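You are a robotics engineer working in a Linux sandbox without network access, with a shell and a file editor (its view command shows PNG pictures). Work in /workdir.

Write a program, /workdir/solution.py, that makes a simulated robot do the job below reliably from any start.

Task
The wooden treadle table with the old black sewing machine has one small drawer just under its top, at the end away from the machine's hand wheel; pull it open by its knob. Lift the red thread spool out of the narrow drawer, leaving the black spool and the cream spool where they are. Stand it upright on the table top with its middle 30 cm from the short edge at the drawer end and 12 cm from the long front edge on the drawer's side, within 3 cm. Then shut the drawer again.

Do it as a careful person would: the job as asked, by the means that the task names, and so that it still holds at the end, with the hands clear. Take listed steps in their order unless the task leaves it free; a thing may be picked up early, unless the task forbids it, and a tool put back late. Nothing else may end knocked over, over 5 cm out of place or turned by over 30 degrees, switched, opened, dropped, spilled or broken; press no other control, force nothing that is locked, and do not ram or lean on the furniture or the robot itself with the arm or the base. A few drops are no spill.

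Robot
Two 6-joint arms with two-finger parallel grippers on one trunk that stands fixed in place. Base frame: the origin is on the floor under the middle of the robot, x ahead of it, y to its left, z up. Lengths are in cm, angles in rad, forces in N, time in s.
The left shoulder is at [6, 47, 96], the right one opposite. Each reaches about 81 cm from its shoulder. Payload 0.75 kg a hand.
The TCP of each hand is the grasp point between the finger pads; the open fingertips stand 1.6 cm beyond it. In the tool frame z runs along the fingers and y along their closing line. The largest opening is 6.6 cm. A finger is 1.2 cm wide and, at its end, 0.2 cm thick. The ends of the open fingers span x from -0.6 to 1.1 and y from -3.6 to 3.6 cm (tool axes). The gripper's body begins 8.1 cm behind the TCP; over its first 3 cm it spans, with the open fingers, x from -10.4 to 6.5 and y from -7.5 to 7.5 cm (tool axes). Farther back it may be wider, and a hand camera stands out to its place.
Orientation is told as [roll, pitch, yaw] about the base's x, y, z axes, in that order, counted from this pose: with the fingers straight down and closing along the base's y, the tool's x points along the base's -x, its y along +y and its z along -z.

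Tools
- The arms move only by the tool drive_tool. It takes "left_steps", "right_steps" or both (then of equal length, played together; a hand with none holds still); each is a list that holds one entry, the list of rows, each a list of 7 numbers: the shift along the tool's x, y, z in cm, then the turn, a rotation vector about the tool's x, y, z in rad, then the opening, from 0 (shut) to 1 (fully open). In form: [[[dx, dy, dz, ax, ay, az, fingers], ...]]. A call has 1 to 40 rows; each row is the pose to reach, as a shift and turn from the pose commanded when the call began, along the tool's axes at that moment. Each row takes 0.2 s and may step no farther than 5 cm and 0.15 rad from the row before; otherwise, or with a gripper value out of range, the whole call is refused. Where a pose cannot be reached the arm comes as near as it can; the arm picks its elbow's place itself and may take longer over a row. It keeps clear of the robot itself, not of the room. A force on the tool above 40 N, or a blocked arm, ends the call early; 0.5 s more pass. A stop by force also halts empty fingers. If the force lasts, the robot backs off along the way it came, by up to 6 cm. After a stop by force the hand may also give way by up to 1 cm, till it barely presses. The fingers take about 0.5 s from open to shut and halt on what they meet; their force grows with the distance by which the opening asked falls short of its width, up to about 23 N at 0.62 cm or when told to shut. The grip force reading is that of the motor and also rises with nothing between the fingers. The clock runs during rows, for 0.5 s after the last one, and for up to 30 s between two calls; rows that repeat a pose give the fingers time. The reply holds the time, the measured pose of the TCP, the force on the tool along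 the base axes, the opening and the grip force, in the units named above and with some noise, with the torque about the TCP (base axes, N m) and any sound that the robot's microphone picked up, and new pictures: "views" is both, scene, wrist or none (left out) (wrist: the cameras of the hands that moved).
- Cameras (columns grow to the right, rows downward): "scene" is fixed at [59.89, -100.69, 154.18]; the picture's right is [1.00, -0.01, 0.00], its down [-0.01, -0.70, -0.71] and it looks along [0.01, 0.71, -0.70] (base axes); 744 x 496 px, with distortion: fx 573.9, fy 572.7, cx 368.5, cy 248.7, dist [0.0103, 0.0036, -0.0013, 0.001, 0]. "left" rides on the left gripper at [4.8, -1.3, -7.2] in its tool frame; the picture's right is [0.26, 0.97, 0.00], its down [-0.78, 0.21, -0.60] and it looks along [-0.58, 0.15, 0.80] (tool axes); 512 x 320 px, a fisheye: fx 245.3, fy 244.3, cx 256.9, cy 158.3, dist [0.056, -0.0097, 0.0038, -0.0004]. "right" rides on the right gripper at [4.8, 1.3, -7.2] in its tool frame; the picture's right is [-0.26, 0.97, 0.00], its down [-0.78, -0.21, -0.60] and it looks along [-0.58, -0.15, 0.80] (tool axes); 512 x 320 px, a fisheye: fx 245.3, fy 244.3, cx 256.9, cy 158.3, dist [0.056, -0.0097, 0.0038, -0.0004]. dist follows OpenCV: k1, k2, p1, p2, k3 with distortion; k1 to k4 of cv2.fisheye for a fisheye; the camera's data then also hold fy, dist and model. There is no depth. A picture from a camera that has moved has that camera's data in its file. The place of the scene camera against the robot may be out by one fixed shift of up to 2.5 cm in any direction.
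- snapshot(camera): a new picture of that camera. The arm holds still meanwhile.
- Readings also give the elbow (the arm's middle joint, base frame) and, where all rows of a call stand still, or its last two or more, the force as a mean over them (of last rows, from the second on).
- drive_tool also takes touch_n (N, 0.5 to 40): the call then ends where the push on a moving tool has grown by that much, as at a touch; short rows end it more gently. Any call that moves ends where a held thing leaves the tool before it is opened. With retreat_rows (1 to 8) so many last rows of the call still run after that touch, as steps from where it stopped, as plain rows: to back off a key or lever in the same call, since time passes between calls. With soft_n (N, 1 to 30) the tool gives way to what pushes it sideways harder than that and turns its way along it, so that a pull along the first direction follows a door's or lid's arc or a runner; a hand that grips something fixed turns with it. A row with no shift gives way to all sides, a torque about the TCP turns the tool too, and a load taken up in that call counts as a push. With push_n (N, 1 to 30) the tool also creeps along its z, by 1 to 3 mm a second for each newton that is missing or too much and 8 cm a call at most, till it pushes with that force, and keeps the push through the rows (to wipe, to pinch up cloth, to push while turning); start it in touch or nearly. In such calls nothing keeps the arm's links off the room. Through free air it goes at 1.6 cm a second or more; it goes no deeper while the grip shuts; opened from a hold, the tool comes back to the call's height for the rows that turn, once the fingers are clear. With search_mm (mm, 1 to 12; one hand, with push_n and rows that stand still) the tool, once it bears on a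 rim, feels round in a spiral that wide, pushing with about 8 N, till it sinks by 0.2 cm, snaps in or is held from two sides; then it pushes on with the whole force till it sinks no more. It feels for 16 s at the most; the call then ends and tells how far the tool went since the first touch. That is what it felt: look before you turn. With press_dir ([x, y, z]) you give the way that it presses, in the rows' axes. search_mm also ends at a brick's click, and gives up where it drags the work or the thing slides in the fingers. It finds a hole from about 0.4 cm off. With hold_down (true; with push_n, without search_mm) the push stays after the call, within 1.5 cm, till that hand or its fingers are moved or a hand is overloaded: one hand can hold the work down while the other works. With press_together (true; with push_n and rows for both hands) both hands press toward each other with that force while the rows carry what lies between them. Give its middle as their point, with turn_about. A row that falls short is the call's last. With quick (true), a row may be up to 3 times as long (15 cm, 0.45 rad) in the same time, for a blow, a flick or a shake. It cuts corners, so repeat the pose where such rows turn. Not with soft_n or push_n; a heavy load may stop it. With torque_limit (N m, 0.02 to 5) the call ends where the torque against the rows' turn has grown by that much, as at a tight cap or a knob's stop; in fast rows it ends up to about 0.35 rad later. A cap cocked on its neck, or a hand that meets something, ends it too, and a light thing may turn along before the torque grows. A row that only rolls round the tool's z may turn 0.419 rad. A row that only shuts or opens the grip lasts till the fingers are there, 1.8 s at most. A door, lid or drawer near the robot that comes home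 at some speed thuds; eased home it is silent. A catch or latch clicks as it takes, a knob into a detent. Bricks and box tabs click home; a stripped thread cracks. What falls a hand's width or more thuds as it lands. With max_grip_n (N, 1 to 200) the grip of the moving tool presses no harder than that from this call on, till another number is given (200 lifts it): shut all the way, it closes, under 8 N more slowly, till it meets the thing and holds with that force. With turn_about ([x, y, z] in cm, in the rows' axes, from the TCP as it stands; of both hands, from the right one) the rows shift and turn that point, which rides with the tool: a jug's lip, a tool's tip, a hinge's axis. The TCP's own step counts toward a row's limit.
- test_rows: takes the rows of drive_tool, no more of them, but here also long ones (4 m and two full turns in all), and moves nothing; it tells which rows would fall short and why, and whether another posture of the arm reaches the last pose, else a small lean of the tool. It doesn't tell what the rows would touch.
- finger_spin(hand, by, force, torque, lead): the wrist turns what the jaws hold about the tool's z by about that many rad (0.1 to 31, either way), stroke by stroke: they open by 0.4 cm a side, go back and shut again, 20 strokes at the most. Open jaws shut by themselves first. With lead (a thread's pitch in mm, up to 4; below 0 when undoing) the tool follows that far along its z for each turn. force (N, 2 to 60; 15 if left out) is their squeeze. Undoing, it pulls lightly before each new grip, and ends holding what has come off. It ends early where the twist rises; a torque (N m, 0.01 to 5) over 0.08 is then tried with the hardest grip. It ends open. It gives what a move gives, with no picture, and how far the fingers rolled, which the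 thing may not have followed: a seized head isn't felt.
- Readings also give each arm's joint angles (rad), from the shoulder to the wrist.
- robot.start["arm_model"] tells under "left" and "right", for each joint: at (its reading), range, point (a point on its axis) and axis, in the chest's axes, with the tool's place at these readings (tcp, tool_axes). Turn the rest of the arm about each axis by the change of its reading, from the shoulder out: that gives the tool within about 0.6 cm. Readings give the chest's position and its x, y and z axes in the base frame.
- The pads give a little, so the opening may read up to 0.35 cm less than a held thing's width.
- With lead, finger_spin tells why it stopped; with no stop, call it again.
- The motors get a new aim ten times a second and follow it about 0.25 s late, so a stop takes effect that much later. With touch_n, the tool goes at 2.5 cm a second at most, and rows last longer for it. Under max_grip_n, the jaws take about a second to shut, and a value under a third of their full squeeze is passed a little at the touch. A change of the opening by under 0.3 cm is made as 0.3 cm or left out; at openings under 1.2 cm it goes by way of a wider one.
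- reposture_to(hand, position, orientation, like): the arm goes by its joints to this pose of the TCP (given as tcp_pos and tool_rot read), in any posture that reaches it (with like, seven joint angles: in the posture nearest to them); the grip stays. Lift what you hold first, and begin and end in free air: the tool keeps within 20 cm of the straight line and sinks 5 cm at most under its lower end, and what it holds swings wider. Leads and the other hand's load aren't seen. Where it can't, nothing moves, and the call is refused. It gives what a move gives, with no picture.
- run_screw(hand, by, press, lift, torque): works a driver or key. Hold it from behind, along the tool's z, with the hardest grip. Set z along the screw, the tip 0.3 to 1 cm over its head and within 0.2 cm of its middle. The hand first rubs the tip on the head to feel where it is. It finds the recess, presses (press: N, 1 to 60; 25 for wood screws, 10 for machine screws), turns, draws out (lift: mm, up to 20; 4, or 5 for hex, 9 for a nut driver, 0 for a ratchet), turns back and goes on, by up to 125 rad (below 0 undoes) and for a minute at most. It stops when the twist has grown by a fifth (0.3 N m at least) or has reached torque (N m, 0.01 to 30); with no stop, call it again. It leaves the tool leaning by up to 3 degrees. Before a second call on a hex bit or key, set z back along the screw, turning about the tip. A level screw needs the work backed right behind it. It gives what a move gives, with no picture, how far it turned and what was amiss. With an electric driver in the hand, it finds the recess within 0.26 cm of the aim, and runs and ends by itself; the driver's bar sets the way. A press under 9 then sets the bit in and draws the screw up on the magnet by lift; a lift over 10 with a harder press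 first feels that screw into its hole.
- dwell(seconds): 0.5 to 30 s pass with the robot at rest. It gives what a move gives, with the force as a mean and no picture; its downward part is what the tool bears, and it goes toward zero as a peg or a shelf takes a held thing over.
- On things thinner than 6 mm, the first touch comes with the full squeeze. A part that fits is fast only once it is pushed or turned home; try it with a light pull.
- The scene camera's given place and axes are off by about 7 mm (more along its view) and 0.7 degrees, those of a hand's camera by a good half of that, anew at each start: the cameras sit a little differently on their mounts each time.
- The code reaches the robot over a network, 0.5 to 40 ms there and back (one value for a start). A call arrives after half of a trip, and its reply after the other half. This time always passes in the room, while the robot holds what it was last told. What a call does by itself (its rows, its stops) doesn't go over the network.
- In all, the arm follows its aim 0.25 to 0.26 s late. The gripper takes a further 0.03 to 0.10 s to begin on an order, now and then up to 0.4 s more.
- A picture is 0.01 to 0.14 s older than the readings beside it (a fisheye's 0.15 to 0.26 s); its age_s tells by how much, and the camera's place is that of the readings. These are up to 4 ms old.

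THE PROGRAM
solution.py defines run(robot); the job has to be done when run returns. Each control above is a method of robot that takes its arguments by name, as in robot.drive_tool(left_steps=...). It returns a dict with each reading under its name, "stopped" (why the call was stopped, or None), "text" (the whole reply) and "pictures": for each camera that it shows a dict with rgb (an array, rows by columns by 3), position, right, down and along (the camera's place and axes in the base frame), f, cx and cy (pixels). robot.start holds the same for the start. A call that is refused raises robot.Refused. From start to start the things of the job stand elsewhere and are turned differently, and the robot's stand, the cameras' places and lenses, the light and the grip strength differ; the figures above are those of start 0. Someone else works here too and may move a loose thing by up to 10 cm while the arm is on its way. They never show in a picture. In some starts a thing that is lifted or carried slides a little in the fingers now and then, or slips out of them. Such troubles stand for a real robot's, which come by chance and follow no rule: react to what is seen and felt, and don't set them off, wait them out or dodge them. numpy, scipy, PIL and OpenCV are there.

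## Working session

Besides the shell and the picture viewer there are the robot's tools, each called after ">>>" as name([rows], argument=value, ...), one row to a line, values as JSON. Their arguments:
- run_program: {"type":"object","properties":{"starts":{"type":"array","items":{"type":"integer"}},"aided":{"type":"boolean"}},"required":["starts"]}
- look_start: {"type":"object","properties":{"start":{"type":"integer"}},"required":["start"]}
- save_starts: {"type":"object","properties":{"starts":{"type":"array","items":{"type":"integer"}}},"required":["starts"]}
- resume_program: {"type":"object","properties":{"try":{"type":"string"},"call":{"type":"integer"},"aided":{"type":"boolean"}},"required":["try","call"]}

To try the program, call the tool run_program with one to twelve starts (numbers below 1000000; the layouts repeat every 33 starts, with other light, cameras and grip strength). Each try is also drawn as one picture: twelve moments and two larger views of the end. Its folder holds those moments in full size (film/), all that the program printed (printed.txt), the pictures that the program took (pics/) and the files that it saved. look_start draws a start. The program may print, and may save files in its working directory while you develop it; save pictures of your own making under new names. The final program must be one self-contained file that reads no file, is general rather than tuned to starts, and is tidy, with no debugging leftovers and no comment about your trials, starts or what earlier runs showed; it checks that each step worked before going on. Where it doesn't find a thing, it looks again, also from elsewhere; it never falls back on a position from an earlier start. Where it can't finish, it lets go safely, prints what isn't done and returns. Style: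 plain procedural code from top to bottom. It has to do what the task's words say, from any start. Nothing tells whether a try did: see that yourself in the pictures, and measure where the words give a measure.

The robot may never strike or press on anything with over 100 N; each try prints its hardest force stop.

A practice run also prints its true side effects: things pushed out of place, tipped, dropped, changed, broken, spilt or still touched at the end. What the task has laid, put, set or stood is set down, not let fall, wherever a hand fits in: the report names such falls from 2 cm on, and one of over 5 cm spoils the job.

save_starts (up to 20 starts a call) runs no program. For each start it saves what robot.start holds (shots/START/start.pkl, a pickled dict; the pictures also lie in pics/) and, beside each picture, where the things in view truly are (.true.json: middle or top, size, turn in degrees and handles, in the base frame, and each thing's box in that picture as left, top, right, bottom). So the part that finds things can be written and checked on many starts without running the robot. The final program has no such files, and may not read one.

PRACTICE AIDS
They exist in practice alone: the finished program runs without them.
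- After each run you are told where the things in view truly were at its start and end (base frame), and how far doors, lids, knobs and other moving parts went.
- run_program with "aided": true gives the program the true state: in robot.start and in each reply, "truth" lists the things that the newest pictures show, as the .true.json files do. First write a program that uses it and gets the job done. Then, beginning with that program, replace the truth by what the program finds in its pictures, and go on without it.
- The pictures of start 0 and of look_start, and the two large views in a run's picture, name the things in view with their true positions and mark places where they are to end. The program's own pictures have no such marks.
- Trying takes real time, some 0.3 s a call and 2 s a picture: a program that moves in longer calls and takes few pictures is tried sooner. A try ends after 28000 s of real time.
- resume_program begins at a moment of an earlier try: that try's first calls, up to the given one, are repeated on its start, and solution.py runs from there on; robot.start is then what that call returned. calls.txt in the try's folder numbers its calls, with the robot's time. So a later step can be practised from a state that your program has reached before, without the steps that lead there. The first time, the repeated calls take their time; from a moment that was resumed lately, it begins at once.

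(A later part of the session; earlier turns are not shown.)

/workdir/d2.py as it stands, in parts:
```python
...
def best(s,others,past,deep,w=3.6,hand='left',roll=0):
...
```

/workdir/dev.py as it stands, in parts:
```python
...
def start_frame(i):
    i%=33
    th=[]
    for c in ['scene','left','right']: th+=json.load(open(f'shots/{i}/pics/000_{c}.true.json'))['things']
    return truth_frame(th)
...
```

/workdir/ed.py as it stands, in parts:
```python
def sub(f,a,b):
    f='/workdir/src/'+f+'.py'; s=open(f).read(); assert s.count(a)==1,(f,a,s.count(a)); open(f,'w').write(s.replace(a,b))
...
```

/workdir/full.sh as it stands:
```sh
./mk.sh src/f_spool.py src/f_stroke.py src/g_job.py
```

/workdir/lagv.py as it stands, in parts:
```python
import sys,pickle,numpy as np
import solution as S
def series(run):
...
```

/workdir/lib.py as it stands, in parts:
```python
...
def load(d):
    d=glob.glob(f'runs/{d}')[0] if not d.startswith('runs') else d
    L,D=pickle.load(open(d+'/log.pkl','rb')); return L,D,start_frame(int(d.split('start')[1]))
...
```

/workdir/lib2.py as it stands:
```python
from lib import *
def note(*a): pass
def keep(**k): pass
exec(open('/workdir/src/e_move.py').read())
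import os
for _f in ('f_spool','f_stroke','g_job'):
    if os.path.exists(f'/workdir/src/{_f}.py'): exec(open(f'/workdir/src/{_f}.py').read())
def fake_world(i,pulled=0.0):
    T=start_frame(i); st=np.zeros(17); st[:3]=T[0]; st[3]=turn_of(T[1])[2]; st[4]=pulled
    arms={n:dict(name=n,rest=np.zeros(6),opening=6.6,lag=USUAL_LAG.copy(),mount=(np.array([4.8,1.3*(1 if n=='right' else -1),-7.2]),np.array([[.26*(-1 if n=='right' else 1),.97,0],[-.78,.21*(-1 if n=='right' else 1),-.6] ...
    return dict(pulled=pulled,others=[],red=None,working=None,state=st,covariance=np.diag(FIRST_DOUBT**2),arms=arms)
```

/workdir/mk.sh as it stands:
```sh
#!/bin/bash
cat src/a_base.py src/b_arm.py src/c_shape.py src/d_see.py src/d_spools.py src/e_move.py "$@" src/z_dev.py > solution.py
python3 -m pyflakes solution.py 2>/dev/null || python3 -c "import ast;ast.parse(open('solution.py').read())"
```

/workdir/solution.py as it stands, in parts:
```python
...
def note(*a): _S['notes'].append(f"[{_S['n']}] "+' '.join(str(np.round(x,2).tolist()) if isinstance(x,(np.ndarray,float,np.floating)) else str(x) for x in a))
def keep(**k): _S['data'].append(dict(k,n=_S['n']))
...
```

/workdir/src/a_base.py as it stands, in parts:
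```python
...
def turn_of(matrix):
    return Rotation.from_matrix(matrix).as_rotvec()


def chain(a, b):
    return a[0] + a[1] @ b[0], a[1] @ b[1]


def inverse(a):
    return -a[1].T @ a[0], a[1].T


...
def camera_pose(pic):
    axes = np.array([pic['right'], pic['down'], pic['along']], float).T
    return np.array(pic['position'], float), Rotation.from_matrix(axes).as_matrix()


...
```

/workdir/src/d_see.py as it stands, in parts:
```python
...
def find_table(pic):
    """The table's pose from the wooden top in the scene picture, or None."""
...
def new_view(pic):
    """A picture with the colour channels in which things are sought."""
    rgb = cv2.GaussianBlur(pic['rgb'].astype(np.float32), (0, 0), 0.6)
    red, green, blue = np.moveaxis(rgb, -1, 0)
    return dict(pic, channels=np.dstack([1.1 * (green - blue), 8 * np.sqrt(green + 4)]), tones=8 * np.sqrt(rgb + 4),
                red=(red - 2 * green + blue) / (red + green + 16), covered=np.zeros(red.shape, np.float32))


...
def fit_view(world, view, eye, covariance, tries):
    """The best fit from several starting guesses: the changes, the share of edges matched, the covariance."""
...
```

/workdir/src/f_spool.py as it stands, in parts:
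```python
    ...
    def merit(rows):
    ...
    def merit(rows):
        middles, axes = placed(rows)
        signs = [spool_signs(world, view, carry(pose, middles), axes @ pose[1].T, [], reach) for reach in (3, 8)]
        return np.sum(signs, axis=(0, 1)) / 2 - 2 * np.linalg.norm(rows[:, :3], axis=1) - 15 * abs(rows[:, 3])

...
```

View /workdir/runs/045_start55/film.png

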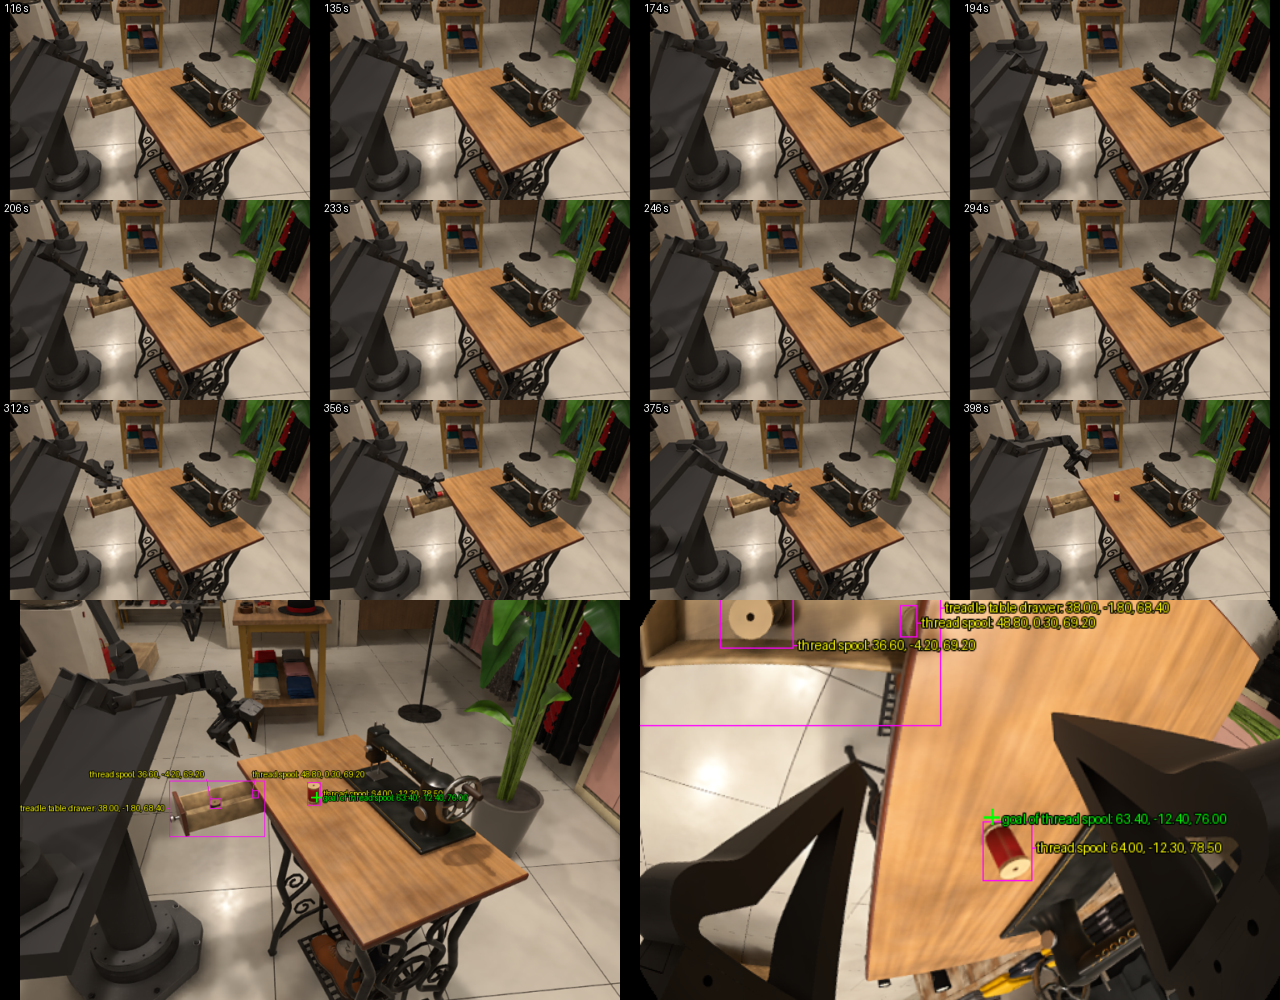

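```bash
cd /workdir && cat > p12.py <<'E'
from ed import sub
sub('e_move',"best = merit[far], name, axes, stations[far], (pitch, roll, round(float(ease[far]), 2))","best = merit[far], name, axes, stations[far]")
sub('e_move',"note('slide plan', best[1], best[3], best[4])","note('slide plan', best[1], best[3])")
sub('e_move',"return best[1:4]","return best[1:]")
sub('g_job','''kind, figures)
                continue
''','''kind, figures)
                world['dead ends'] = 0
                continue
''')
E
PYTHONPATH=. python3 p12.py; cat mk.sh; cat > final.sh <<'E'
#!/bin/bash
cat src/a_base.py src/b_arm.py src/c_shape.py src/d_see.py src/d_spools.py src/e_move.py src/f_spool.py src/f_stroke.py src/g_job.py | grep -v '# DEV$' | python3 -c "
import sys,re
s=sys.stdin.read()
s=re.sub(r'\n{4,}','\n\n\n',s); s=re.sub(r'\n+(# -----)',r'\n\n\n\1',s)
open('solution.py','w').write(s.rstrip()+'\n')"
python3 -c "import solution" && wc -l solution.py && ! grep -n "note(\|keep(\|dev_\|DEV\|pickle\|open(" solution.py
E
chmod +x final.sh; ./final.sh; python3 -m pyflakes solution.py 2>&1 | head; awk 'length>125{print FILENAME": "FNR": "length}' solution.py | wc -l
python3 - <<'E'
import ast,re
src=open('/workdir/solution.py').read(); t=ast.parse(src)
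names=[n.name for n in t.body if isinstance(n,(ast.FunctionDef,ast.ClassDef))]
for n in t.body:
    if isinstance(n,ast.Assign):
        for x in ast.walk(n.targets[0]):
            if isinstance(x,ast.Name): names.append(x.id)
    if isinstance(n,(ast.Import,ast.ImportFrom)): names+=[a.asname or a.name for a in n.names]
print('unused top-level',[n for n in names if len(re.findall(r'\b'+n+r'\b',src))<2])
for f in ast.walk(t):
    if isinstance(f,ast.FunctionDef):
        st={x.id for x in ast.walk(f) if isinstance(x,ast.Name) and isinstance(x.ctx,ast.Store)}|{a.arg for a in f.args.args}
        ld={x.id for x in ast.walk(f) if isinstance(x,ast.Name) and isinstance(x.ctx,ast.Load)}
        if st-ld-{'_'}: print(f.name,st-ld-{'_'})
E
```

```text
#!/bin/bash
cat src/a_base.py src/b_arm.py src/c_shape.py src/d_see.py src/d_spools.py src/e_move.py "$@" src/z_dev.py > solution.py
python3 -m pyflakes solution.py 2>/dev/null || python3 -c "import ast;ast.parse(open('solution.py').read())"
1674 solution.py
python3.13: No module named pyflakes
4
unused top-level ['run']
```

>>> run_program(starts=[100,101,102,103,104,105,106,107,108,109,110,121])

```text
start 100: the program ran to its end; ended at 355 s after 165 calls; force stops 0; side effects: none; picture: runs/046_start100/film.png
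truly, at the start (base frame, cm): treadle table drawer middle [59.1, 5.8, 68.4], slid to 0.0 (shut 0.0, open 22.5); treadle table top top [75.5, -16.5, 76.0], turned -70.0 degrees
truly, at the end (base frame, cm): treadle table drawer middle [59.1, 5.8, 68.4], slid to -0.0 (shut 0.0, open 22.5); thread spool middle [63.4, -12.9, 78.5], turned -69.0 degrees; treadle table top top [75.5, -16.5, 76.0], turned -70.0 degrees
truly, parts that move: treadle table drawer slides from 0 (shut) to 225 (open) mm: 0 at the start, 0 to 225 on the way, -0 at the end; old sewing machine hand wheel turns from 0 (shut) to 360 (open) degrees: -0 at the start, -0 to -0 on the way, -0 at the end
Done: the red spool stands at its place and the drawer is shut.

start 101: the program ran to its end; ended at 329 s after 163 calls; force stops 0; side effects: none; picture: runs/046_start101/film.png
truly, at the start (base frame, cm): treadle table drawer middle [67.2, 4.8, 68.4], slid to 0.0 (shut 0.0, open 22.5); treadle table top top [62.9, -22.6, 76.0], turned -115.0 degrees
truly, at the end (base frame, cm): treadle table drawer middle [67.2, 4.8, 68.4], slid to -0.0 (shut 0.0, open 22.5); thread spool middle [57.1, -11.2, 78.5], turned -35.0 degrees; treadle table top top [62.9, -22.6, 76.0], turned -115.0 degrees; old sewing machine hand wheel middle [64.0, -47.5, 89.2], turned to -0.0 degrees (shut 0.0, open 360.0)
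truly, parts that move: treadle table drawer slides from 0 (shut) to 225 (open) mm: 0 at the start, 0 to 224.8 on the way, -0 at the end; old sewing machine hand wheel turns from 0 (shut) to 360 (open) degrees: -0 at the start, -0 to -0 on the way, -0 at the end
Done: the red spool stands at its place and the drawer is shut.

start 102: the program ran to its end; ended at 258 s after 128 calls; force stops 1, the hardest at 40 N; side effects: none; picture: runs/046_start102/film.png
truly, at the start (base frame, cm): treadle table drawer middle [59.1, 5.8, 68.4], slid to 0.0 (shut 0.0, open 22.5); treadle table top top [75.5, -16.5, 76.0], turned -70.0 degrees
truly, at the end (base frame, cm): treadle table drawer middle [59.1, 5.8, 68.4], slid to -0.0 (shut 0.0, open 22.5); thread spool middle [63.7, -12.9, 78.5], turned 153.0 degrees; treadle table top top [75.5, -16.5, 76.0], turned -70.0 degrees
truly, parts that move: treadle table drawer slides from 0 (shut) to 225 (open) mm: 0 at the start, 0 to 225 on the way, -0 at the end; old sewing machine hand wheel turns from 0 (shut) to 360 (open) degrees: -0 at the start, -0 to -0 on the way, -0 at the end
Done: the red spool stands at its place and the drawer is shut.

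start 103: the program ran to its end; ended at 554 s after 250 calls; force stops 0; side effects: none; picture: runs/046_start103/film.png
truly, at the start (base frame, cm): treadle table drawer middle [60.1, -2.3, 68.4], slid to 0.0 (shut 0.0, open 22.5); treadle table top top [55.9, -29.7, 76.0], turned -115.0 degrees
truly, at the end (base frame, cm): treadle table drawer middle [60.1, -2.3, 68.4], slid to -0.0 (shut 0.0, open 22.5); thread spool middle [51.0, -18.2, 78.5], turned -84.0 degrees; treadle table top top [55.9, -29.7, 76.0], turned -115.0 degrees; old sewing machine hand wheel middle [56.9, -54.6, 89.2], turned to -0.0 degrees (shut 0.0, open 360.0)
truly, parts that move: treadle table drawer slides from 0 (shut) to 225 (open) mm: 0 at the start, 0 to 225 on the way, -0 at the end; old sewing machine hand wheel turns from 0 (shut) to 360 (open) degrees: -0 at the start, -0 to -0 on the way, -0 at the end
Done: the red spool stands at its place and the drawer is shut.

start 104: the program ran to its end; ended at 368 s after 188 calls; force stops 0; side effects: none; picture: runs/046_start104/film.png
truly, at the start (base frame, cm): treadle table drawer middle [59.1, 5.9, 68.4], slid to 0.0 (shut 0.0, open 22.5); treadle table top top [75.5, -16.5, 76.0], turned -70.0 degrees
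truly, at the end (base frame, cm): treadle table drawer middle [59.1, 5.9, 68.4], slid to -0.0 (shut 0.0, open 22.5); thread spool middle [63.6, -12.5, 78.5], turned 26.0 degrees; treadle table top top [75.5, -16.5, 76.0], turned -70.0 degrees
truly, parts that move: treadle table drawer slides from 0 (shut) to 225 (open) mm: 0 at the start, 0 to 225 on the way, -0 at the end; old sewing machine hand wheel turns from 0 (shut) to 360 (open) degrees: -0 at the start, -0 to -0 on the way, -0 at the end
Done: the red spool stands at its place and the drawer is shut.

start 105: the program ran to its end; ended at 524 s after 247 calls; force stops 2, the hardest at 40 N; side effects: none; picture: runs/046_start105/film.png
truly, at the start (base frame, cm): treadle table drawer middle [59.1, 10.8, 68.4], slid to 0.0 (shut 0.0, open 22.5); treadle table top top [75.5, -11.5, 76.0], turned -70.0 degrees
truly, at the end (base frame, cm): treadle table drawer middle [59.1, 10.8, 68.4], slid to -0.0 (shut 0.0, open 22.5); thread spool middle [63.4, -7.5, 78.5], turned -22.0 degrees; treadle table top top [75.5, -11.5, 76.0], turned -70.0 degrees
truly, parts that move: treadle table drawer slides from 0 (shut) to 225 (open) mm: 0 at the start, 0 to 225 on the way, -0 at the end; old sewing machine hand wheel turns from 0 (shut) to 360 (open) degrees: -0 at the start, -0 to -0 on the way, -0 at the end
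Done: the red spool stands at its place and the drawer is shut.

start 106: the program ran to its end; ended at 297 s after 157 calls; force stops 0; side effects: none; picture: runs/046_start106/film.png
truly, at the start (base frame, cm): treadle table drawer middle [59.1, 10.9, 68.4], slid to 0.0 (shut 0.0, open 22.5); treadle table top top [75.5, -11.5, 76.0], turned -70.0 degrees
truly, at the end (base frame, cm): treadle table drawer middle [59.1, 10.9, 68.4], slid to 0.0 (shut 0.0, open 22.5); thread spool middle [63.5, -7.4, 78.5], turned -88.0 degrees; treadle table top top [75.5, -11.5, 76.0], turned -70.0 degrees
truly, parts that move: treadle table drawer slides from 0 (shut) to 225 (open) mm: 0 at the start, 0 to 225 on the way, 0 at the end; old sewing machine hand wheel turns from 0 (shut) to 360 (open) degrees: -0 at the start, -0 to -0 on the way, -0 at the end
Done: the red spool stands at its place and the drawer is shut.

start 107: the program ran to its end; ended at 2093 s after 762 calls; force stops 24, the hardest at 52 N; side effects: old spool tipped; old spool tipped; old spool was pushed out of place; picture: runs/046_start107/film.png
truly, at the start (base frame, cm): treadle table drawer middle [60.1, -2.3, 68.4], slid to 0.0 (shut 0.0, open 22.5); treadle table top top [55.9, -29.7, 76.0], turned -115.0 degrees; old sewing machine hand wheel middle [56.9, -54.6, 89.2], turned to -0.0 degrees (shut 0.0, open 360.0)
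truly, at the end (base frame, cm): treadle table drawer middle [39.8, 7.2, 68.4], slid to 22.44 (shut 0.0, open 22.5); thread spool middle [53.4, 3.7, 68.2], turned -118.0 degrees; treadle table top top [55.9, -29.7, 76.0], turned -115.0 degrees; old sewing machine hand wheel middle [56.9, -54.6, 89.2], turned to -0.0 degrees (shut 0.0, open 360.0)
truly, parts that move: treadle table drawer slides from 0 (shut) to 225 (open) mm: 0 at the start, 0 to 225 on the way, 224.4 at the end; old sewing machine hand wheel turns from 0 (shut) to 360 (open) degrees: -0 at the start, -0 to -0 on the way, -0 at the end
Stopped because the red spool did not get to its place. Not done: stand the red spool at its place; shut the drawer.

start 108: the program ran to its end; ended at 266 s after 135 calls; force stops 0; side effects: none; picture: runs/046_start108/film.png
truly, at the start (base frame, cm): treadle table drawer middle [60.1, -2.3, 68.4], slid to 0.0 (shut 0.0, open 22.5); treadle table top top [55.9, -29.7, 76.0], turned -115.0 degrees
truly, at the end (base frame, cm): treadle table drawer middle [60.1, -2.3, 68.4], slid to -0.0 (shut 0.0, open 22.5); thread spool middle [50.1, -18.6, 78.5], turned -155.0 degrees; treadle table top top [55.9, -29.7, 76.0], turned -115.0 degrees; old sewing machine hand wheel middle [56.9, -54.6, 89.2], turned to -0.0 degrees (shut 0.0, open 360.0)
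truly, parts that move: treadle table drawer slides from 0 (shut) to 225 (open) mm: 0 at the start, 0 to 225 on the way, -0 at the end; old sewing machine hand wheel turns from 0 (shut) to 360 (open) degrees: -0 at the start, -0 to -0 on the way, -0 at the end
Done: the red spool stands at its place and the drawer is shut.

start 109: the program ran to its end; ended at 251 s after 135 calls; force stops 0; side effects: none; picture: runs/046_start109/film.png
truly, at the start (base frame, cm): treadle table drawer middle [59.1, 5.8, 68.4], slid to 0.0 (shut 0.0, open 22.5); treadle table top top [75.5, -16.5, 76.0], turned -70.0 degrees
truly, at the end (base frame, cm): treadle table drawer middle [59.1, 5.8, 68.4], slid to -0.0 (shut 0.0, open 22.5); thread spool middle [63.8, -12.6, 78.5], turned -86.0 degrees; treadle table top top [75.5, -16.5, 76.0], turned -70.0 degrees
truly, parts that move: treadle table drawer slides from 0 (shut) to 225 (open) mm: 0 at the start, 0 to 225 on the way, -0 at the end; old sewing machine hand wheel turns from 0 (shut) to 360 (open) degrees: -0 at the start, -0 to -0 on the way, -0 at the end
Done: the red spool stands at its place and the drawer is shut.

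start 110: the program ran to its end; ended at 12 s after 8 calls; force stops 0; side effects: none; picture: runs/046_start110/film.png
truly, at the start (base frame, cm): treadle table drawer middle [60.1, -9.4, 68.4], slid to 0.0 (shut 0.0, open 22.5); treadle table top top [55.9, -36.8, 76.0], turned -115.0 degrees
truly, at the end (base frame, cm): treadle table drawer middle [60.1, -9.4, 68.4], slid to 0.0 (shut 0.0, open 22.5); treadle table top top [55.9, -36.8, 76.0], turned -115.0 degrees; old sewing machine hand wheel middle [56.9, -61.7, 89.2], turned to -0.0 degrees (shut 0.0, open 360.0)
truly, parts that move: treadle table drawer slides from 0 (shut) to 225 (open) mm: 0 at the start, 0 to 0 on the way, 0 at the end; old sewing machine hand wheel turns from 0 (shut) to 360 (open) degrees: -0 at the start, -0 to -0 on the way, -0 at the end
Stopped because the table was not found. Not done: open the drawer; stand the red spool at its place; shut the drawer.

start 121: the program ran to its end; ended at 520 s after 180 calls; force stops 0; side effects: old spool tipped; old spool on the floor; old spool was dropped, not set down; thread spool was let fall 71 cm into its place; picture: runs/046_start121/film.png
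truly, at the start (base frame, cm): treadle table drawer middle [59.1, 5.8, 68.4], slid to 0.0 (shut 0.0, open 22.5); treadle table top top [75.5, -16.5, 76.0], turned -70.0 degrees
truly, at the end (base frame, cm): treadle table drawer middle [38.0, -1.9, 68.4], slid to 22.5 (shut 0.0, open 22.5); thread spool middle [50.6, -18.8, 1.6], turned 17.0 degrees; treadle table top top [75.5, -16.5, 76.0], turned -70.0 degrees
truly, parts that move: treadle table drawer slides from 0 (shut) to 225 (open) mm: 0 at the start, 0 to 225 on the way, 225 at the end
Stopped because the red spool was not found. Not done: stand the red spool at its place; shut the drawer.
```

```bash
cd /workdir && ./full.sh; ls runs/046_start110/pics runs/046_start110; cat runs/046_start110/calls.txt | head -12
```

```text
runs/046_start110:
calls.txt
film
film.png
pics
printed.txt
solution.py

runs/046_start110/pics:
000_left.json
000_left.png
000_right.json
000_right.png
000_scene.json
000_scene.png
006_scene.json
006_scene.png
009_scene.json
009_scene.png
1 0.8 s reposture_to
2 1.5 s reposture_to
3 5.5 s drive_tool
4 8.2 s drive_tool
5 8.2 s snapshot
6 10.4 s drive_tool
7 11.7 s drive_tool
8 11.7 s snapshot
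```

>>> run_program(starts=[107,110,121], aided=true)

```text
start 107: the program ran to its end; ended at 489 s after 228 calls; force stops 1, the hardest at 40 N; side effects: none; picture: runs/047_start107/film.png
truly, at the start (base frame, cm): treadle table drawer middle [60.1, -2.3, 68.4], slid to 0.0 (shut 0.0, open 22.5); treadle table top top [55.9, -29.7, 76.0], turned -115.0 degrees; old sewing machine hand wheel middle [56.9, -54.6, 89.2], turned to -0.0 degrees (shut 0.0, open 360.0)
truly, at the end (base frame, cm): treadle table drawer middle [60.1, -2.3, 68.4], slid to -0.0 (shut 0.0, open 22.5); thread spool middle [51.0, -17.9, 78.5], turned -153.0 degrees; treadle table top top [55.9, -29.7, 76.0], turned -115.0 degrees; old sewing machine hand wheel middle [56.9, -54.6, 89.2], turned to -0.0 degrees (shut 0.0, open 360.0)
truly, parts that move: treadle table drawer slides from 0 (shut) to 225 (open) mm: 0 at the start, 0 to 225 on the way, -0 at the end; old sewing machine hand wheel turns from 0 (shut) to 360 (open) degrees: -0 at the start, -0 to -0 on the way, -0 at the end
Done: the red spool stands at its place and the drawer is shut.

start 110: the program ran to its end; ended at 11 s after 8 calls; force stops 0; side effects: none; picture: runs/047_start110/film.png
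truly, at the start (base frame, cm): treadle table drawer middle [60.1, -9.4, 68.4], slid to 0.0 (shut 0.0, open 22.5); treadle table top top [55.9, -36.8, 76.0], turned -115.0 degrees
truly, at the end (base frame, cm): treadle table drawer middle [60.1, -9.4, 68.4], slid to 0.0 (shut 0.0, open 22.5); treadle table top top [55.9, -36.8, 76.0], turned -115.0 degrees; old sewing machine hand wheel middle [56.9, -61.7, 89.2], turned to -0.0 degrees (shut 0.0, open 360.0)
truly, parts that move: treadle table drawer slides from 0 (shut) to 225 (open) mm: 0 at the start, 0 to 0 on the way, 0 at the end; old sewing machine hand wheel turns from 0 (shut) to 360 (open) degrees: -0 at the start, -0 to -0 on the way, -0 at the end
Stopped because the table was not found. Not done: open the drawer; stand the red spool at its place; shut the drawer.

start 121: the program ran to its end; ended at 686 s after 198 calls; force stops 0; side effects: old spool was dragged, not carried; picture: runs/047_start121/film.png
truly, at the start (base frame, cm): treadle table drawer middle [59.1, 5.8, 68.4], slid to 0.0 (shut 0.0, open 22.5); treadle table top top [75.5, -16.5, 76.0], turned -70.0 degrees
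truly, at the end (base frame, cm): treadle table drawer middle [38.7, -1.6, 68.4], slid to 21.78 (shut 0.0, open 22.5); treadle table top top [75.5, -16.5, 76.0], turned -70.0 degrees
truly, parts that move: treadle table drawer slides from 0 (shut) to 225 (open) mm: 0 at the start, 0 to 225 on the way, 217.8 at the end
Stopped because there is no room to take the red spool. Not done: stand the red spool at its place; shut the drawer.
```

View /workdir/runs/046_start121/film.png

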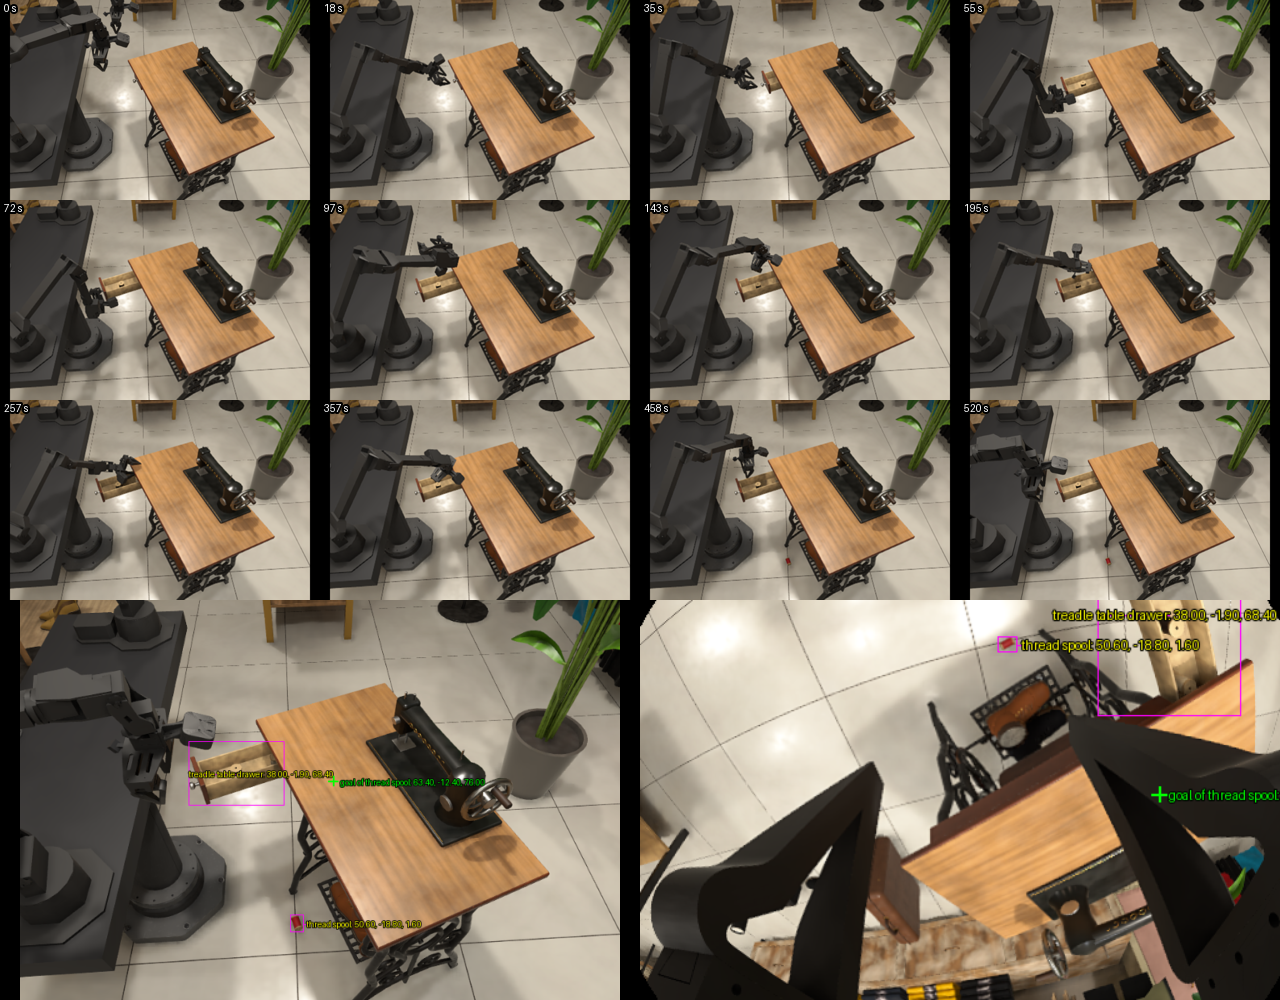

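```bash
cd /workdir && cat > mp.py <<'E'
import sys,glob,cv2,numpy as np
run,lo,hi=sys.argv[1],int(sys.argv[2]),int(sys.argv[3]); cols=int(sys.argv[4]) if len(sys.argv)>4 else 4
fs=[f for f in sorted(glob.glob(f'runs/{run}/pics/*.png')) if lo<=int(f.split('/')[-1].split('_')[0])<=hi and 'scene' not in f]
W=1600//cols; ims=[]
for f in fs[:24]:
    im=cv2.imread(f); im=cv2.resize((255*(im/255.)**.7).astype('u1'),(W,W*5//8),interpolation=cv2.INTER_AREA); cv2.putText(im,f.split('/')[-1][:-4],(4,16),0,.55,(0,255,0),2); ims.append(im)
while len(ims)%cols: ims.append(ims[0]*0)
cv2.imwrite('z.png',np.vstack([np.hstack(ims[i:i+cols]) for i in range(0,len(ims),cols)])); print(len(fs))
E
ls runs/046_start121/pics/*.png | wc -l; grep snapshot runs/046_start121/calls.txt | awk '{printf "%s@%s ",$1,$2}'; echo; ls runs/046_start121/pics/*.png | sed 's/.*\///' | tr '\n' ' '; python3 mp.py 046_start121 110 165
```

```text
52
5@9.3 7@12.2 9@16.5 11@17.7 25@34.7 27@43.8 42@65.8 44@68.6 58@85.8 61@101.8 63@106.1 65@109.2 67@115.1 69@143.2 71@146.4 73@149.5 75@155.4 77@181.3 79@185.6 81@188.7 83@194.6 86@235.2 88@236.9 108@275.3 110@279.6 112@282.7 114@288.6 116@318.7 118@322.1 120@325.2 122@327.9 124@356.7 126@361.0 128@364.3 130@370.2 133@412.9 135@414.8 156@453.3 158@457.6 160@460.8 162@466.7 164@478.2 166@483.5 168@487.9 170@491.6 172@494.8 174@500.7 176@511.2 178@513.5 
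000_left.png 000_right.png 000_scene.png 006_right.png 009_right.png 011_right.png 014_right.png 031_right.png 034_right.png 053_right.png 055_right.png 072_right.png 077_right.png 079_right.png 082_right.png 085_right.png 088_right.png 090_right.png 092_right.png 095_right.png 098_right.png 100_right.png 102_right.png 105_right.png 109_right.png 111_right.png 134_right.png 136_right.png 138_right.png 140_right.png 143_right.png 145_right.png 147_right.png 149_right.png 152_right.png 154_right.png 156_right.png 158_right.png 162_right.png 164_right.png 186_right.png 189_right.png 191_right.png 193_right.png 195_right.png 198_right.png 200_right.png 202_right.png 204_right.png 206_right.png 209_right.png 211_right.png 15
```

View /workdir/z.png

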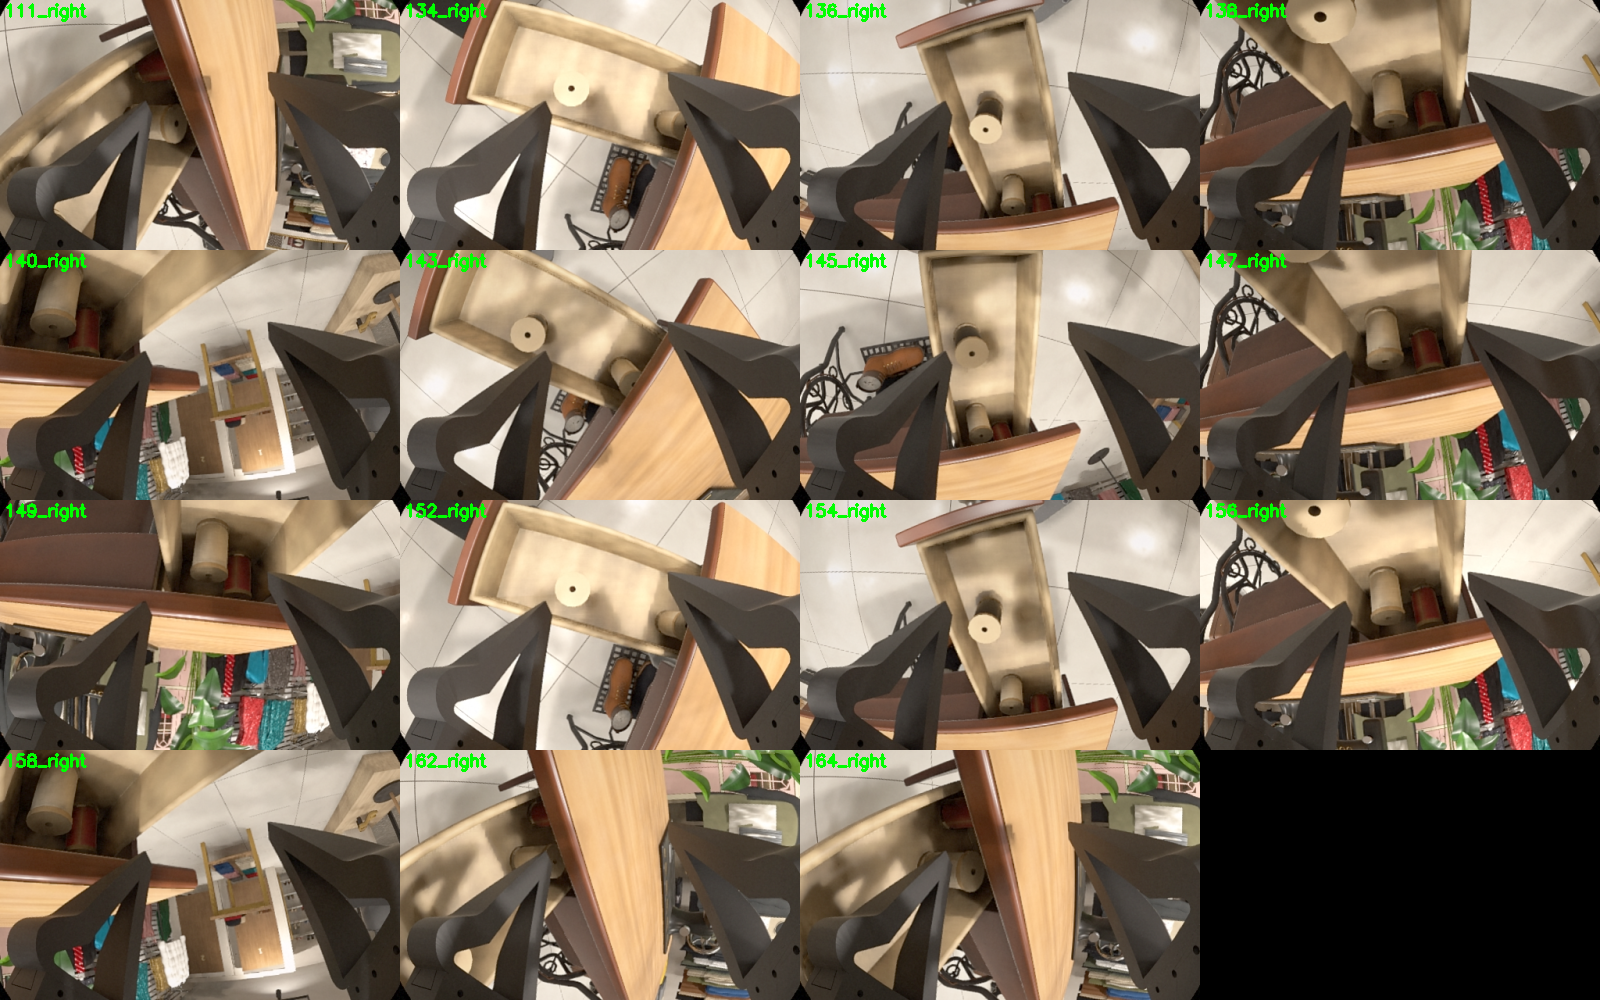

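View /workdir/runs/046_start110/pics/006_scene.png

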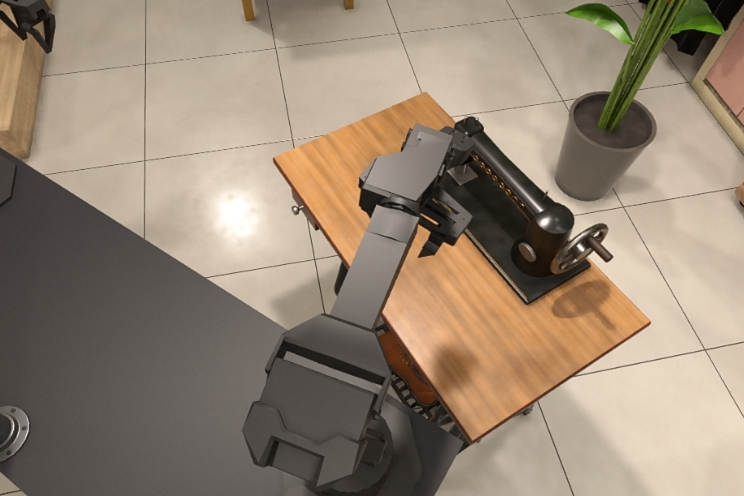

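```bash
cd /workdir && python3 mp.py 046_start121 186 195 2; cat > s14.py <<'E'
from lib2 import *
import json
def pic_of(f):
    d=json.load(open(f[:-4]+'.json')); d['rgb']=cv2.imread(f)[...,::-1].copy(); return d
if __name__=='__main__':
  for f in sorted(glob.glob(f'runs/{sys.argv[1]}/pics/*scene.png')):
    pic=pic_of(f); rough=find_table(pic); print(f,rough and (rough[0],np.degrees(turn_of(rough[1])[2])))
    T=start_frame(int(sys.argv[1].split('start')[1])%33); print(' true',T[0],np.degrees(turn_of(T[1])[2]))
    for r in (rough,T):
      if r:
        eye=chain(inverse(r),camera_pose(pic)); w=dict(pulled=0.0,others=[],red=None)
        x,share,_=fit_view(w,new_view(pic),eye,np.diag(np.array([3,3,1.5,.012,.012,.025,.01])**2),30); print('  ',x,share)
E
python3 s14.py 046_start110; cat runs/046_start110/pics/006_scene.json | tr -d ' \n' | cut -c1-400; echo; grep "coax choice\|standing\|TRUE\|feel.*stopped" runs/047_start121/notes.txt | cut -c1-180
```

```text
5
runs/046_start110/pics/000_scene.png (array([52.88,  6.8 , 76.  ]), np.float64(-26.000000000000004))
 true [52.02  6.94 76.  ] -24.999999999999996
   [-1.3   0.06  0.36  0.   -0.   -0.02  0.  ] 0.44980247653260524
   [-0.74 -0.51  0.45  0.   -0.   -0.    0.  ] 0.4497462681361607
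runs/046_start110/pics/006_scene.png None
 true [52.02  6.94 76.  ] -24.999999999999996
   [-0.87 -0.6   0.12  0.   -0.01 -0.   -0.  ] 0.9332470796546157
runs/046_start110/pics/009_scene.png None
 true [52.02  6.94 76.  ] -24.999999999999996
   [-0.88 -0.61  0.1   0.   -0.01 -0.   -0.  ] 0.9330297976124043
{"position":[-8.31,-59.9,173.22],"right":[0.5492,-0.8357,0.0],"down":[-0.705,-0.4634,-0.5369],"along":[0.4487,0.2949,-0.8437],"f":563.7,"cx":368.5,"cy":248.7,"fy":562.6,"dist":[0.0103,0.0036,-0.0013,0.001,0],"model":"radial","age_s":0.055}

[51] standing [-10.08, -12.91, 53.66, 0.15] [6.08, -9.18, 42.77, 39.13] [1.93, -12.84, 49.17, -5.85]
[51] coax choice right -0.36 0.46 [8.95, 55.23, -89.91, 1.24, 0.85, 0.91, 0.61, 10.16, -12.24]
[59] standing [5.95, -9.07, 44.93, 40.19] [-10.09, -12.94, 45.41, -1.2] [1.89, -12.87, 57.11, -5.7]
[59] coax choice right -0.36 0.5 [9.54, 55.06, -89.8, 1.25, 0.83, 0.89, 0.6, 15.96, 4.96]
[67] standing [-10.1, -12.92, 51.05, -0.15] [6.09, -9.14, 42.79, 39.42] [1.91, -12.87, 50.16, -5.7]
[67] coax choice right -0.05 4.03 [-0.04, 65.27, 90.0, 0.8, 0.47, 5.05, -1.6]
[85] TRUE beside [1.94, -12.87, -6.8, 0.0, -90.0] tip [6.69, -8.99, -0.79] low [5.17, -9.0, -4.03]
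[87] TRUE pressed [1.94, -12.87, -6.8, 0.0, -90.0] tip [7.01, -9.12, -1.06] low [5.52, -9.07, -4.32]
[89] TRUE dragged [1.94, -12.87, -6.8, 0.0, -90.0] tip [5.44, -8.86, -0.85] low [3.97, -8.81, -4.12]
[91] TRUE dragged [1.94, -12.87, -6.8, 0.0, -90.0] tip [3.97, -9.06, -1.12] low [2.52, -9.0, -4.39]
[94] TRUE out [1.94, -12.87, -6.8, 0.0, -90.0] tip [-1.59, -8.86, 1.63] low [-3.11, -8.85, -1.62]
[103] standing [-10.11, -12.91, 55.36, -0.15] [6.5, -8.89, 41.41, 39.75] [1.9, -12.87, 49.45, -5.7]
[103] coax choice right -0.38 0.43 [7.56, 56.95, 90.63, 1.09, 0.58, 0.72, 0.66, 9.55, 5.04]
[111] standing [-10.17, -12.95, 45.23, -1.2] [6.55, -8.99, 41.19, 39.0] [1.9, -12.9, 48.64, -5.7]
[111] coax choice right -0.37 0.36 [7.84, 57.65, 91.08, 1.01, 0.57, 0.71, 0.77, 16.14, -13.06]
[119] standing [-10.11, -12.91, 51.15, -0.15] [6.61, -8.89, 38.81, 39.11] [1.91, -12.87, 54.76, -5.87]
[119] coax choice right 0.02 4.33 [5.0, 64.92, 90.0, 0.8, 0.12, 3.11, 0.77]
[138] TRUE beside [2.25, -12.88, -6.8, 0.0, -90.0] tip [6.97, -8.57, -0.93] low [5.46, -8.72, -4.17]
[140] TRUE pressed [2.57, -12.89, -6.8, 0.0, -90.0] tip [7.24, -8.54, -0.84] low [5.75, -8.65, -4.09]
[142] TRUE dragged [2.57, -12.89, -6.8, 0.0, -90.0] tip [5.5, -9.14, -1.74] low [3.97, -9.23, -4.97]
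[144] TRUE dragged [2.57, -12.89, -6.8, 0.0, -90.0] tip [3.97, -9.25, -1.76] low [2.47, -9.36, -5.01]
[147] TRUE out [2.57, -12.89, -6.8, 0.0, -90.0] tip [-1.63, -9.84, 1.8] low [-3.15, -9.98, -1.43]
[156] standing [-10.29, -12.85, 49.01, 0.3] [2.54, -12.86, 37.28, -5.85] [7.34, -8.72, 24.01, 28.91]
[156] coax choice left -0.8 7.83 [-14.75, 52.61, 90.0, 0.87, 0.56, 6.7, 13.03, 7.98]
[164] standing [-10.46, -12.95, 43.59, -1.2] [2.55, -12.92, 44.53, -6.15] [7.36, -8.52, 23.69, 33.16]
[164] coax choice left -0.81 7.85 [-13.37, 52.35, 90.0, 0.98, 0.56, 45.0, 11.66, 7.99]
[172] standing [-10.21, -12.94, 46.68, 0.3] [2.72, -12.93, 28.51, -6.25] [7.36, -8.42, 25.16, 32.91]
[172] coax choice right -0.34 4.29 [14.1, 65.5, 90.0, 0.8, 0.1, 12.63, -2.08]
[180] standing [-10.47, -12.95, 41.81, -1.2] [2.58, -12.9, 40.15, -6.18] [7.39, -8.32, 20.17, 32.48]
[180] coax choice right -0.34 4.25 [14.89, 65.5, 90.0, 0.8, 0.1, 3.0, -1.97]
[188] standing [-10.29, -12.95, 50.56, -0.15] [2.74, -12.87, 30.27, -6.15] [6.52, -8.43, 12.35, 20.03]
[188] coax choice right -0.34 4.45 [11.94, 65.5, 90.0, 0.8, 0.1, 5.21, -2.52]
[196] standing [-10.46, -12.95, 41.57, -1.2] [2.57, -12.87, 45.88, -6.32] [6.8, -8.08, 17.18, 20.5]
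[196] coax choice right -0.34 4.18 [13.28, 65.5, 90.0, 0.8, 0.1, 5.18, -2.25]
```

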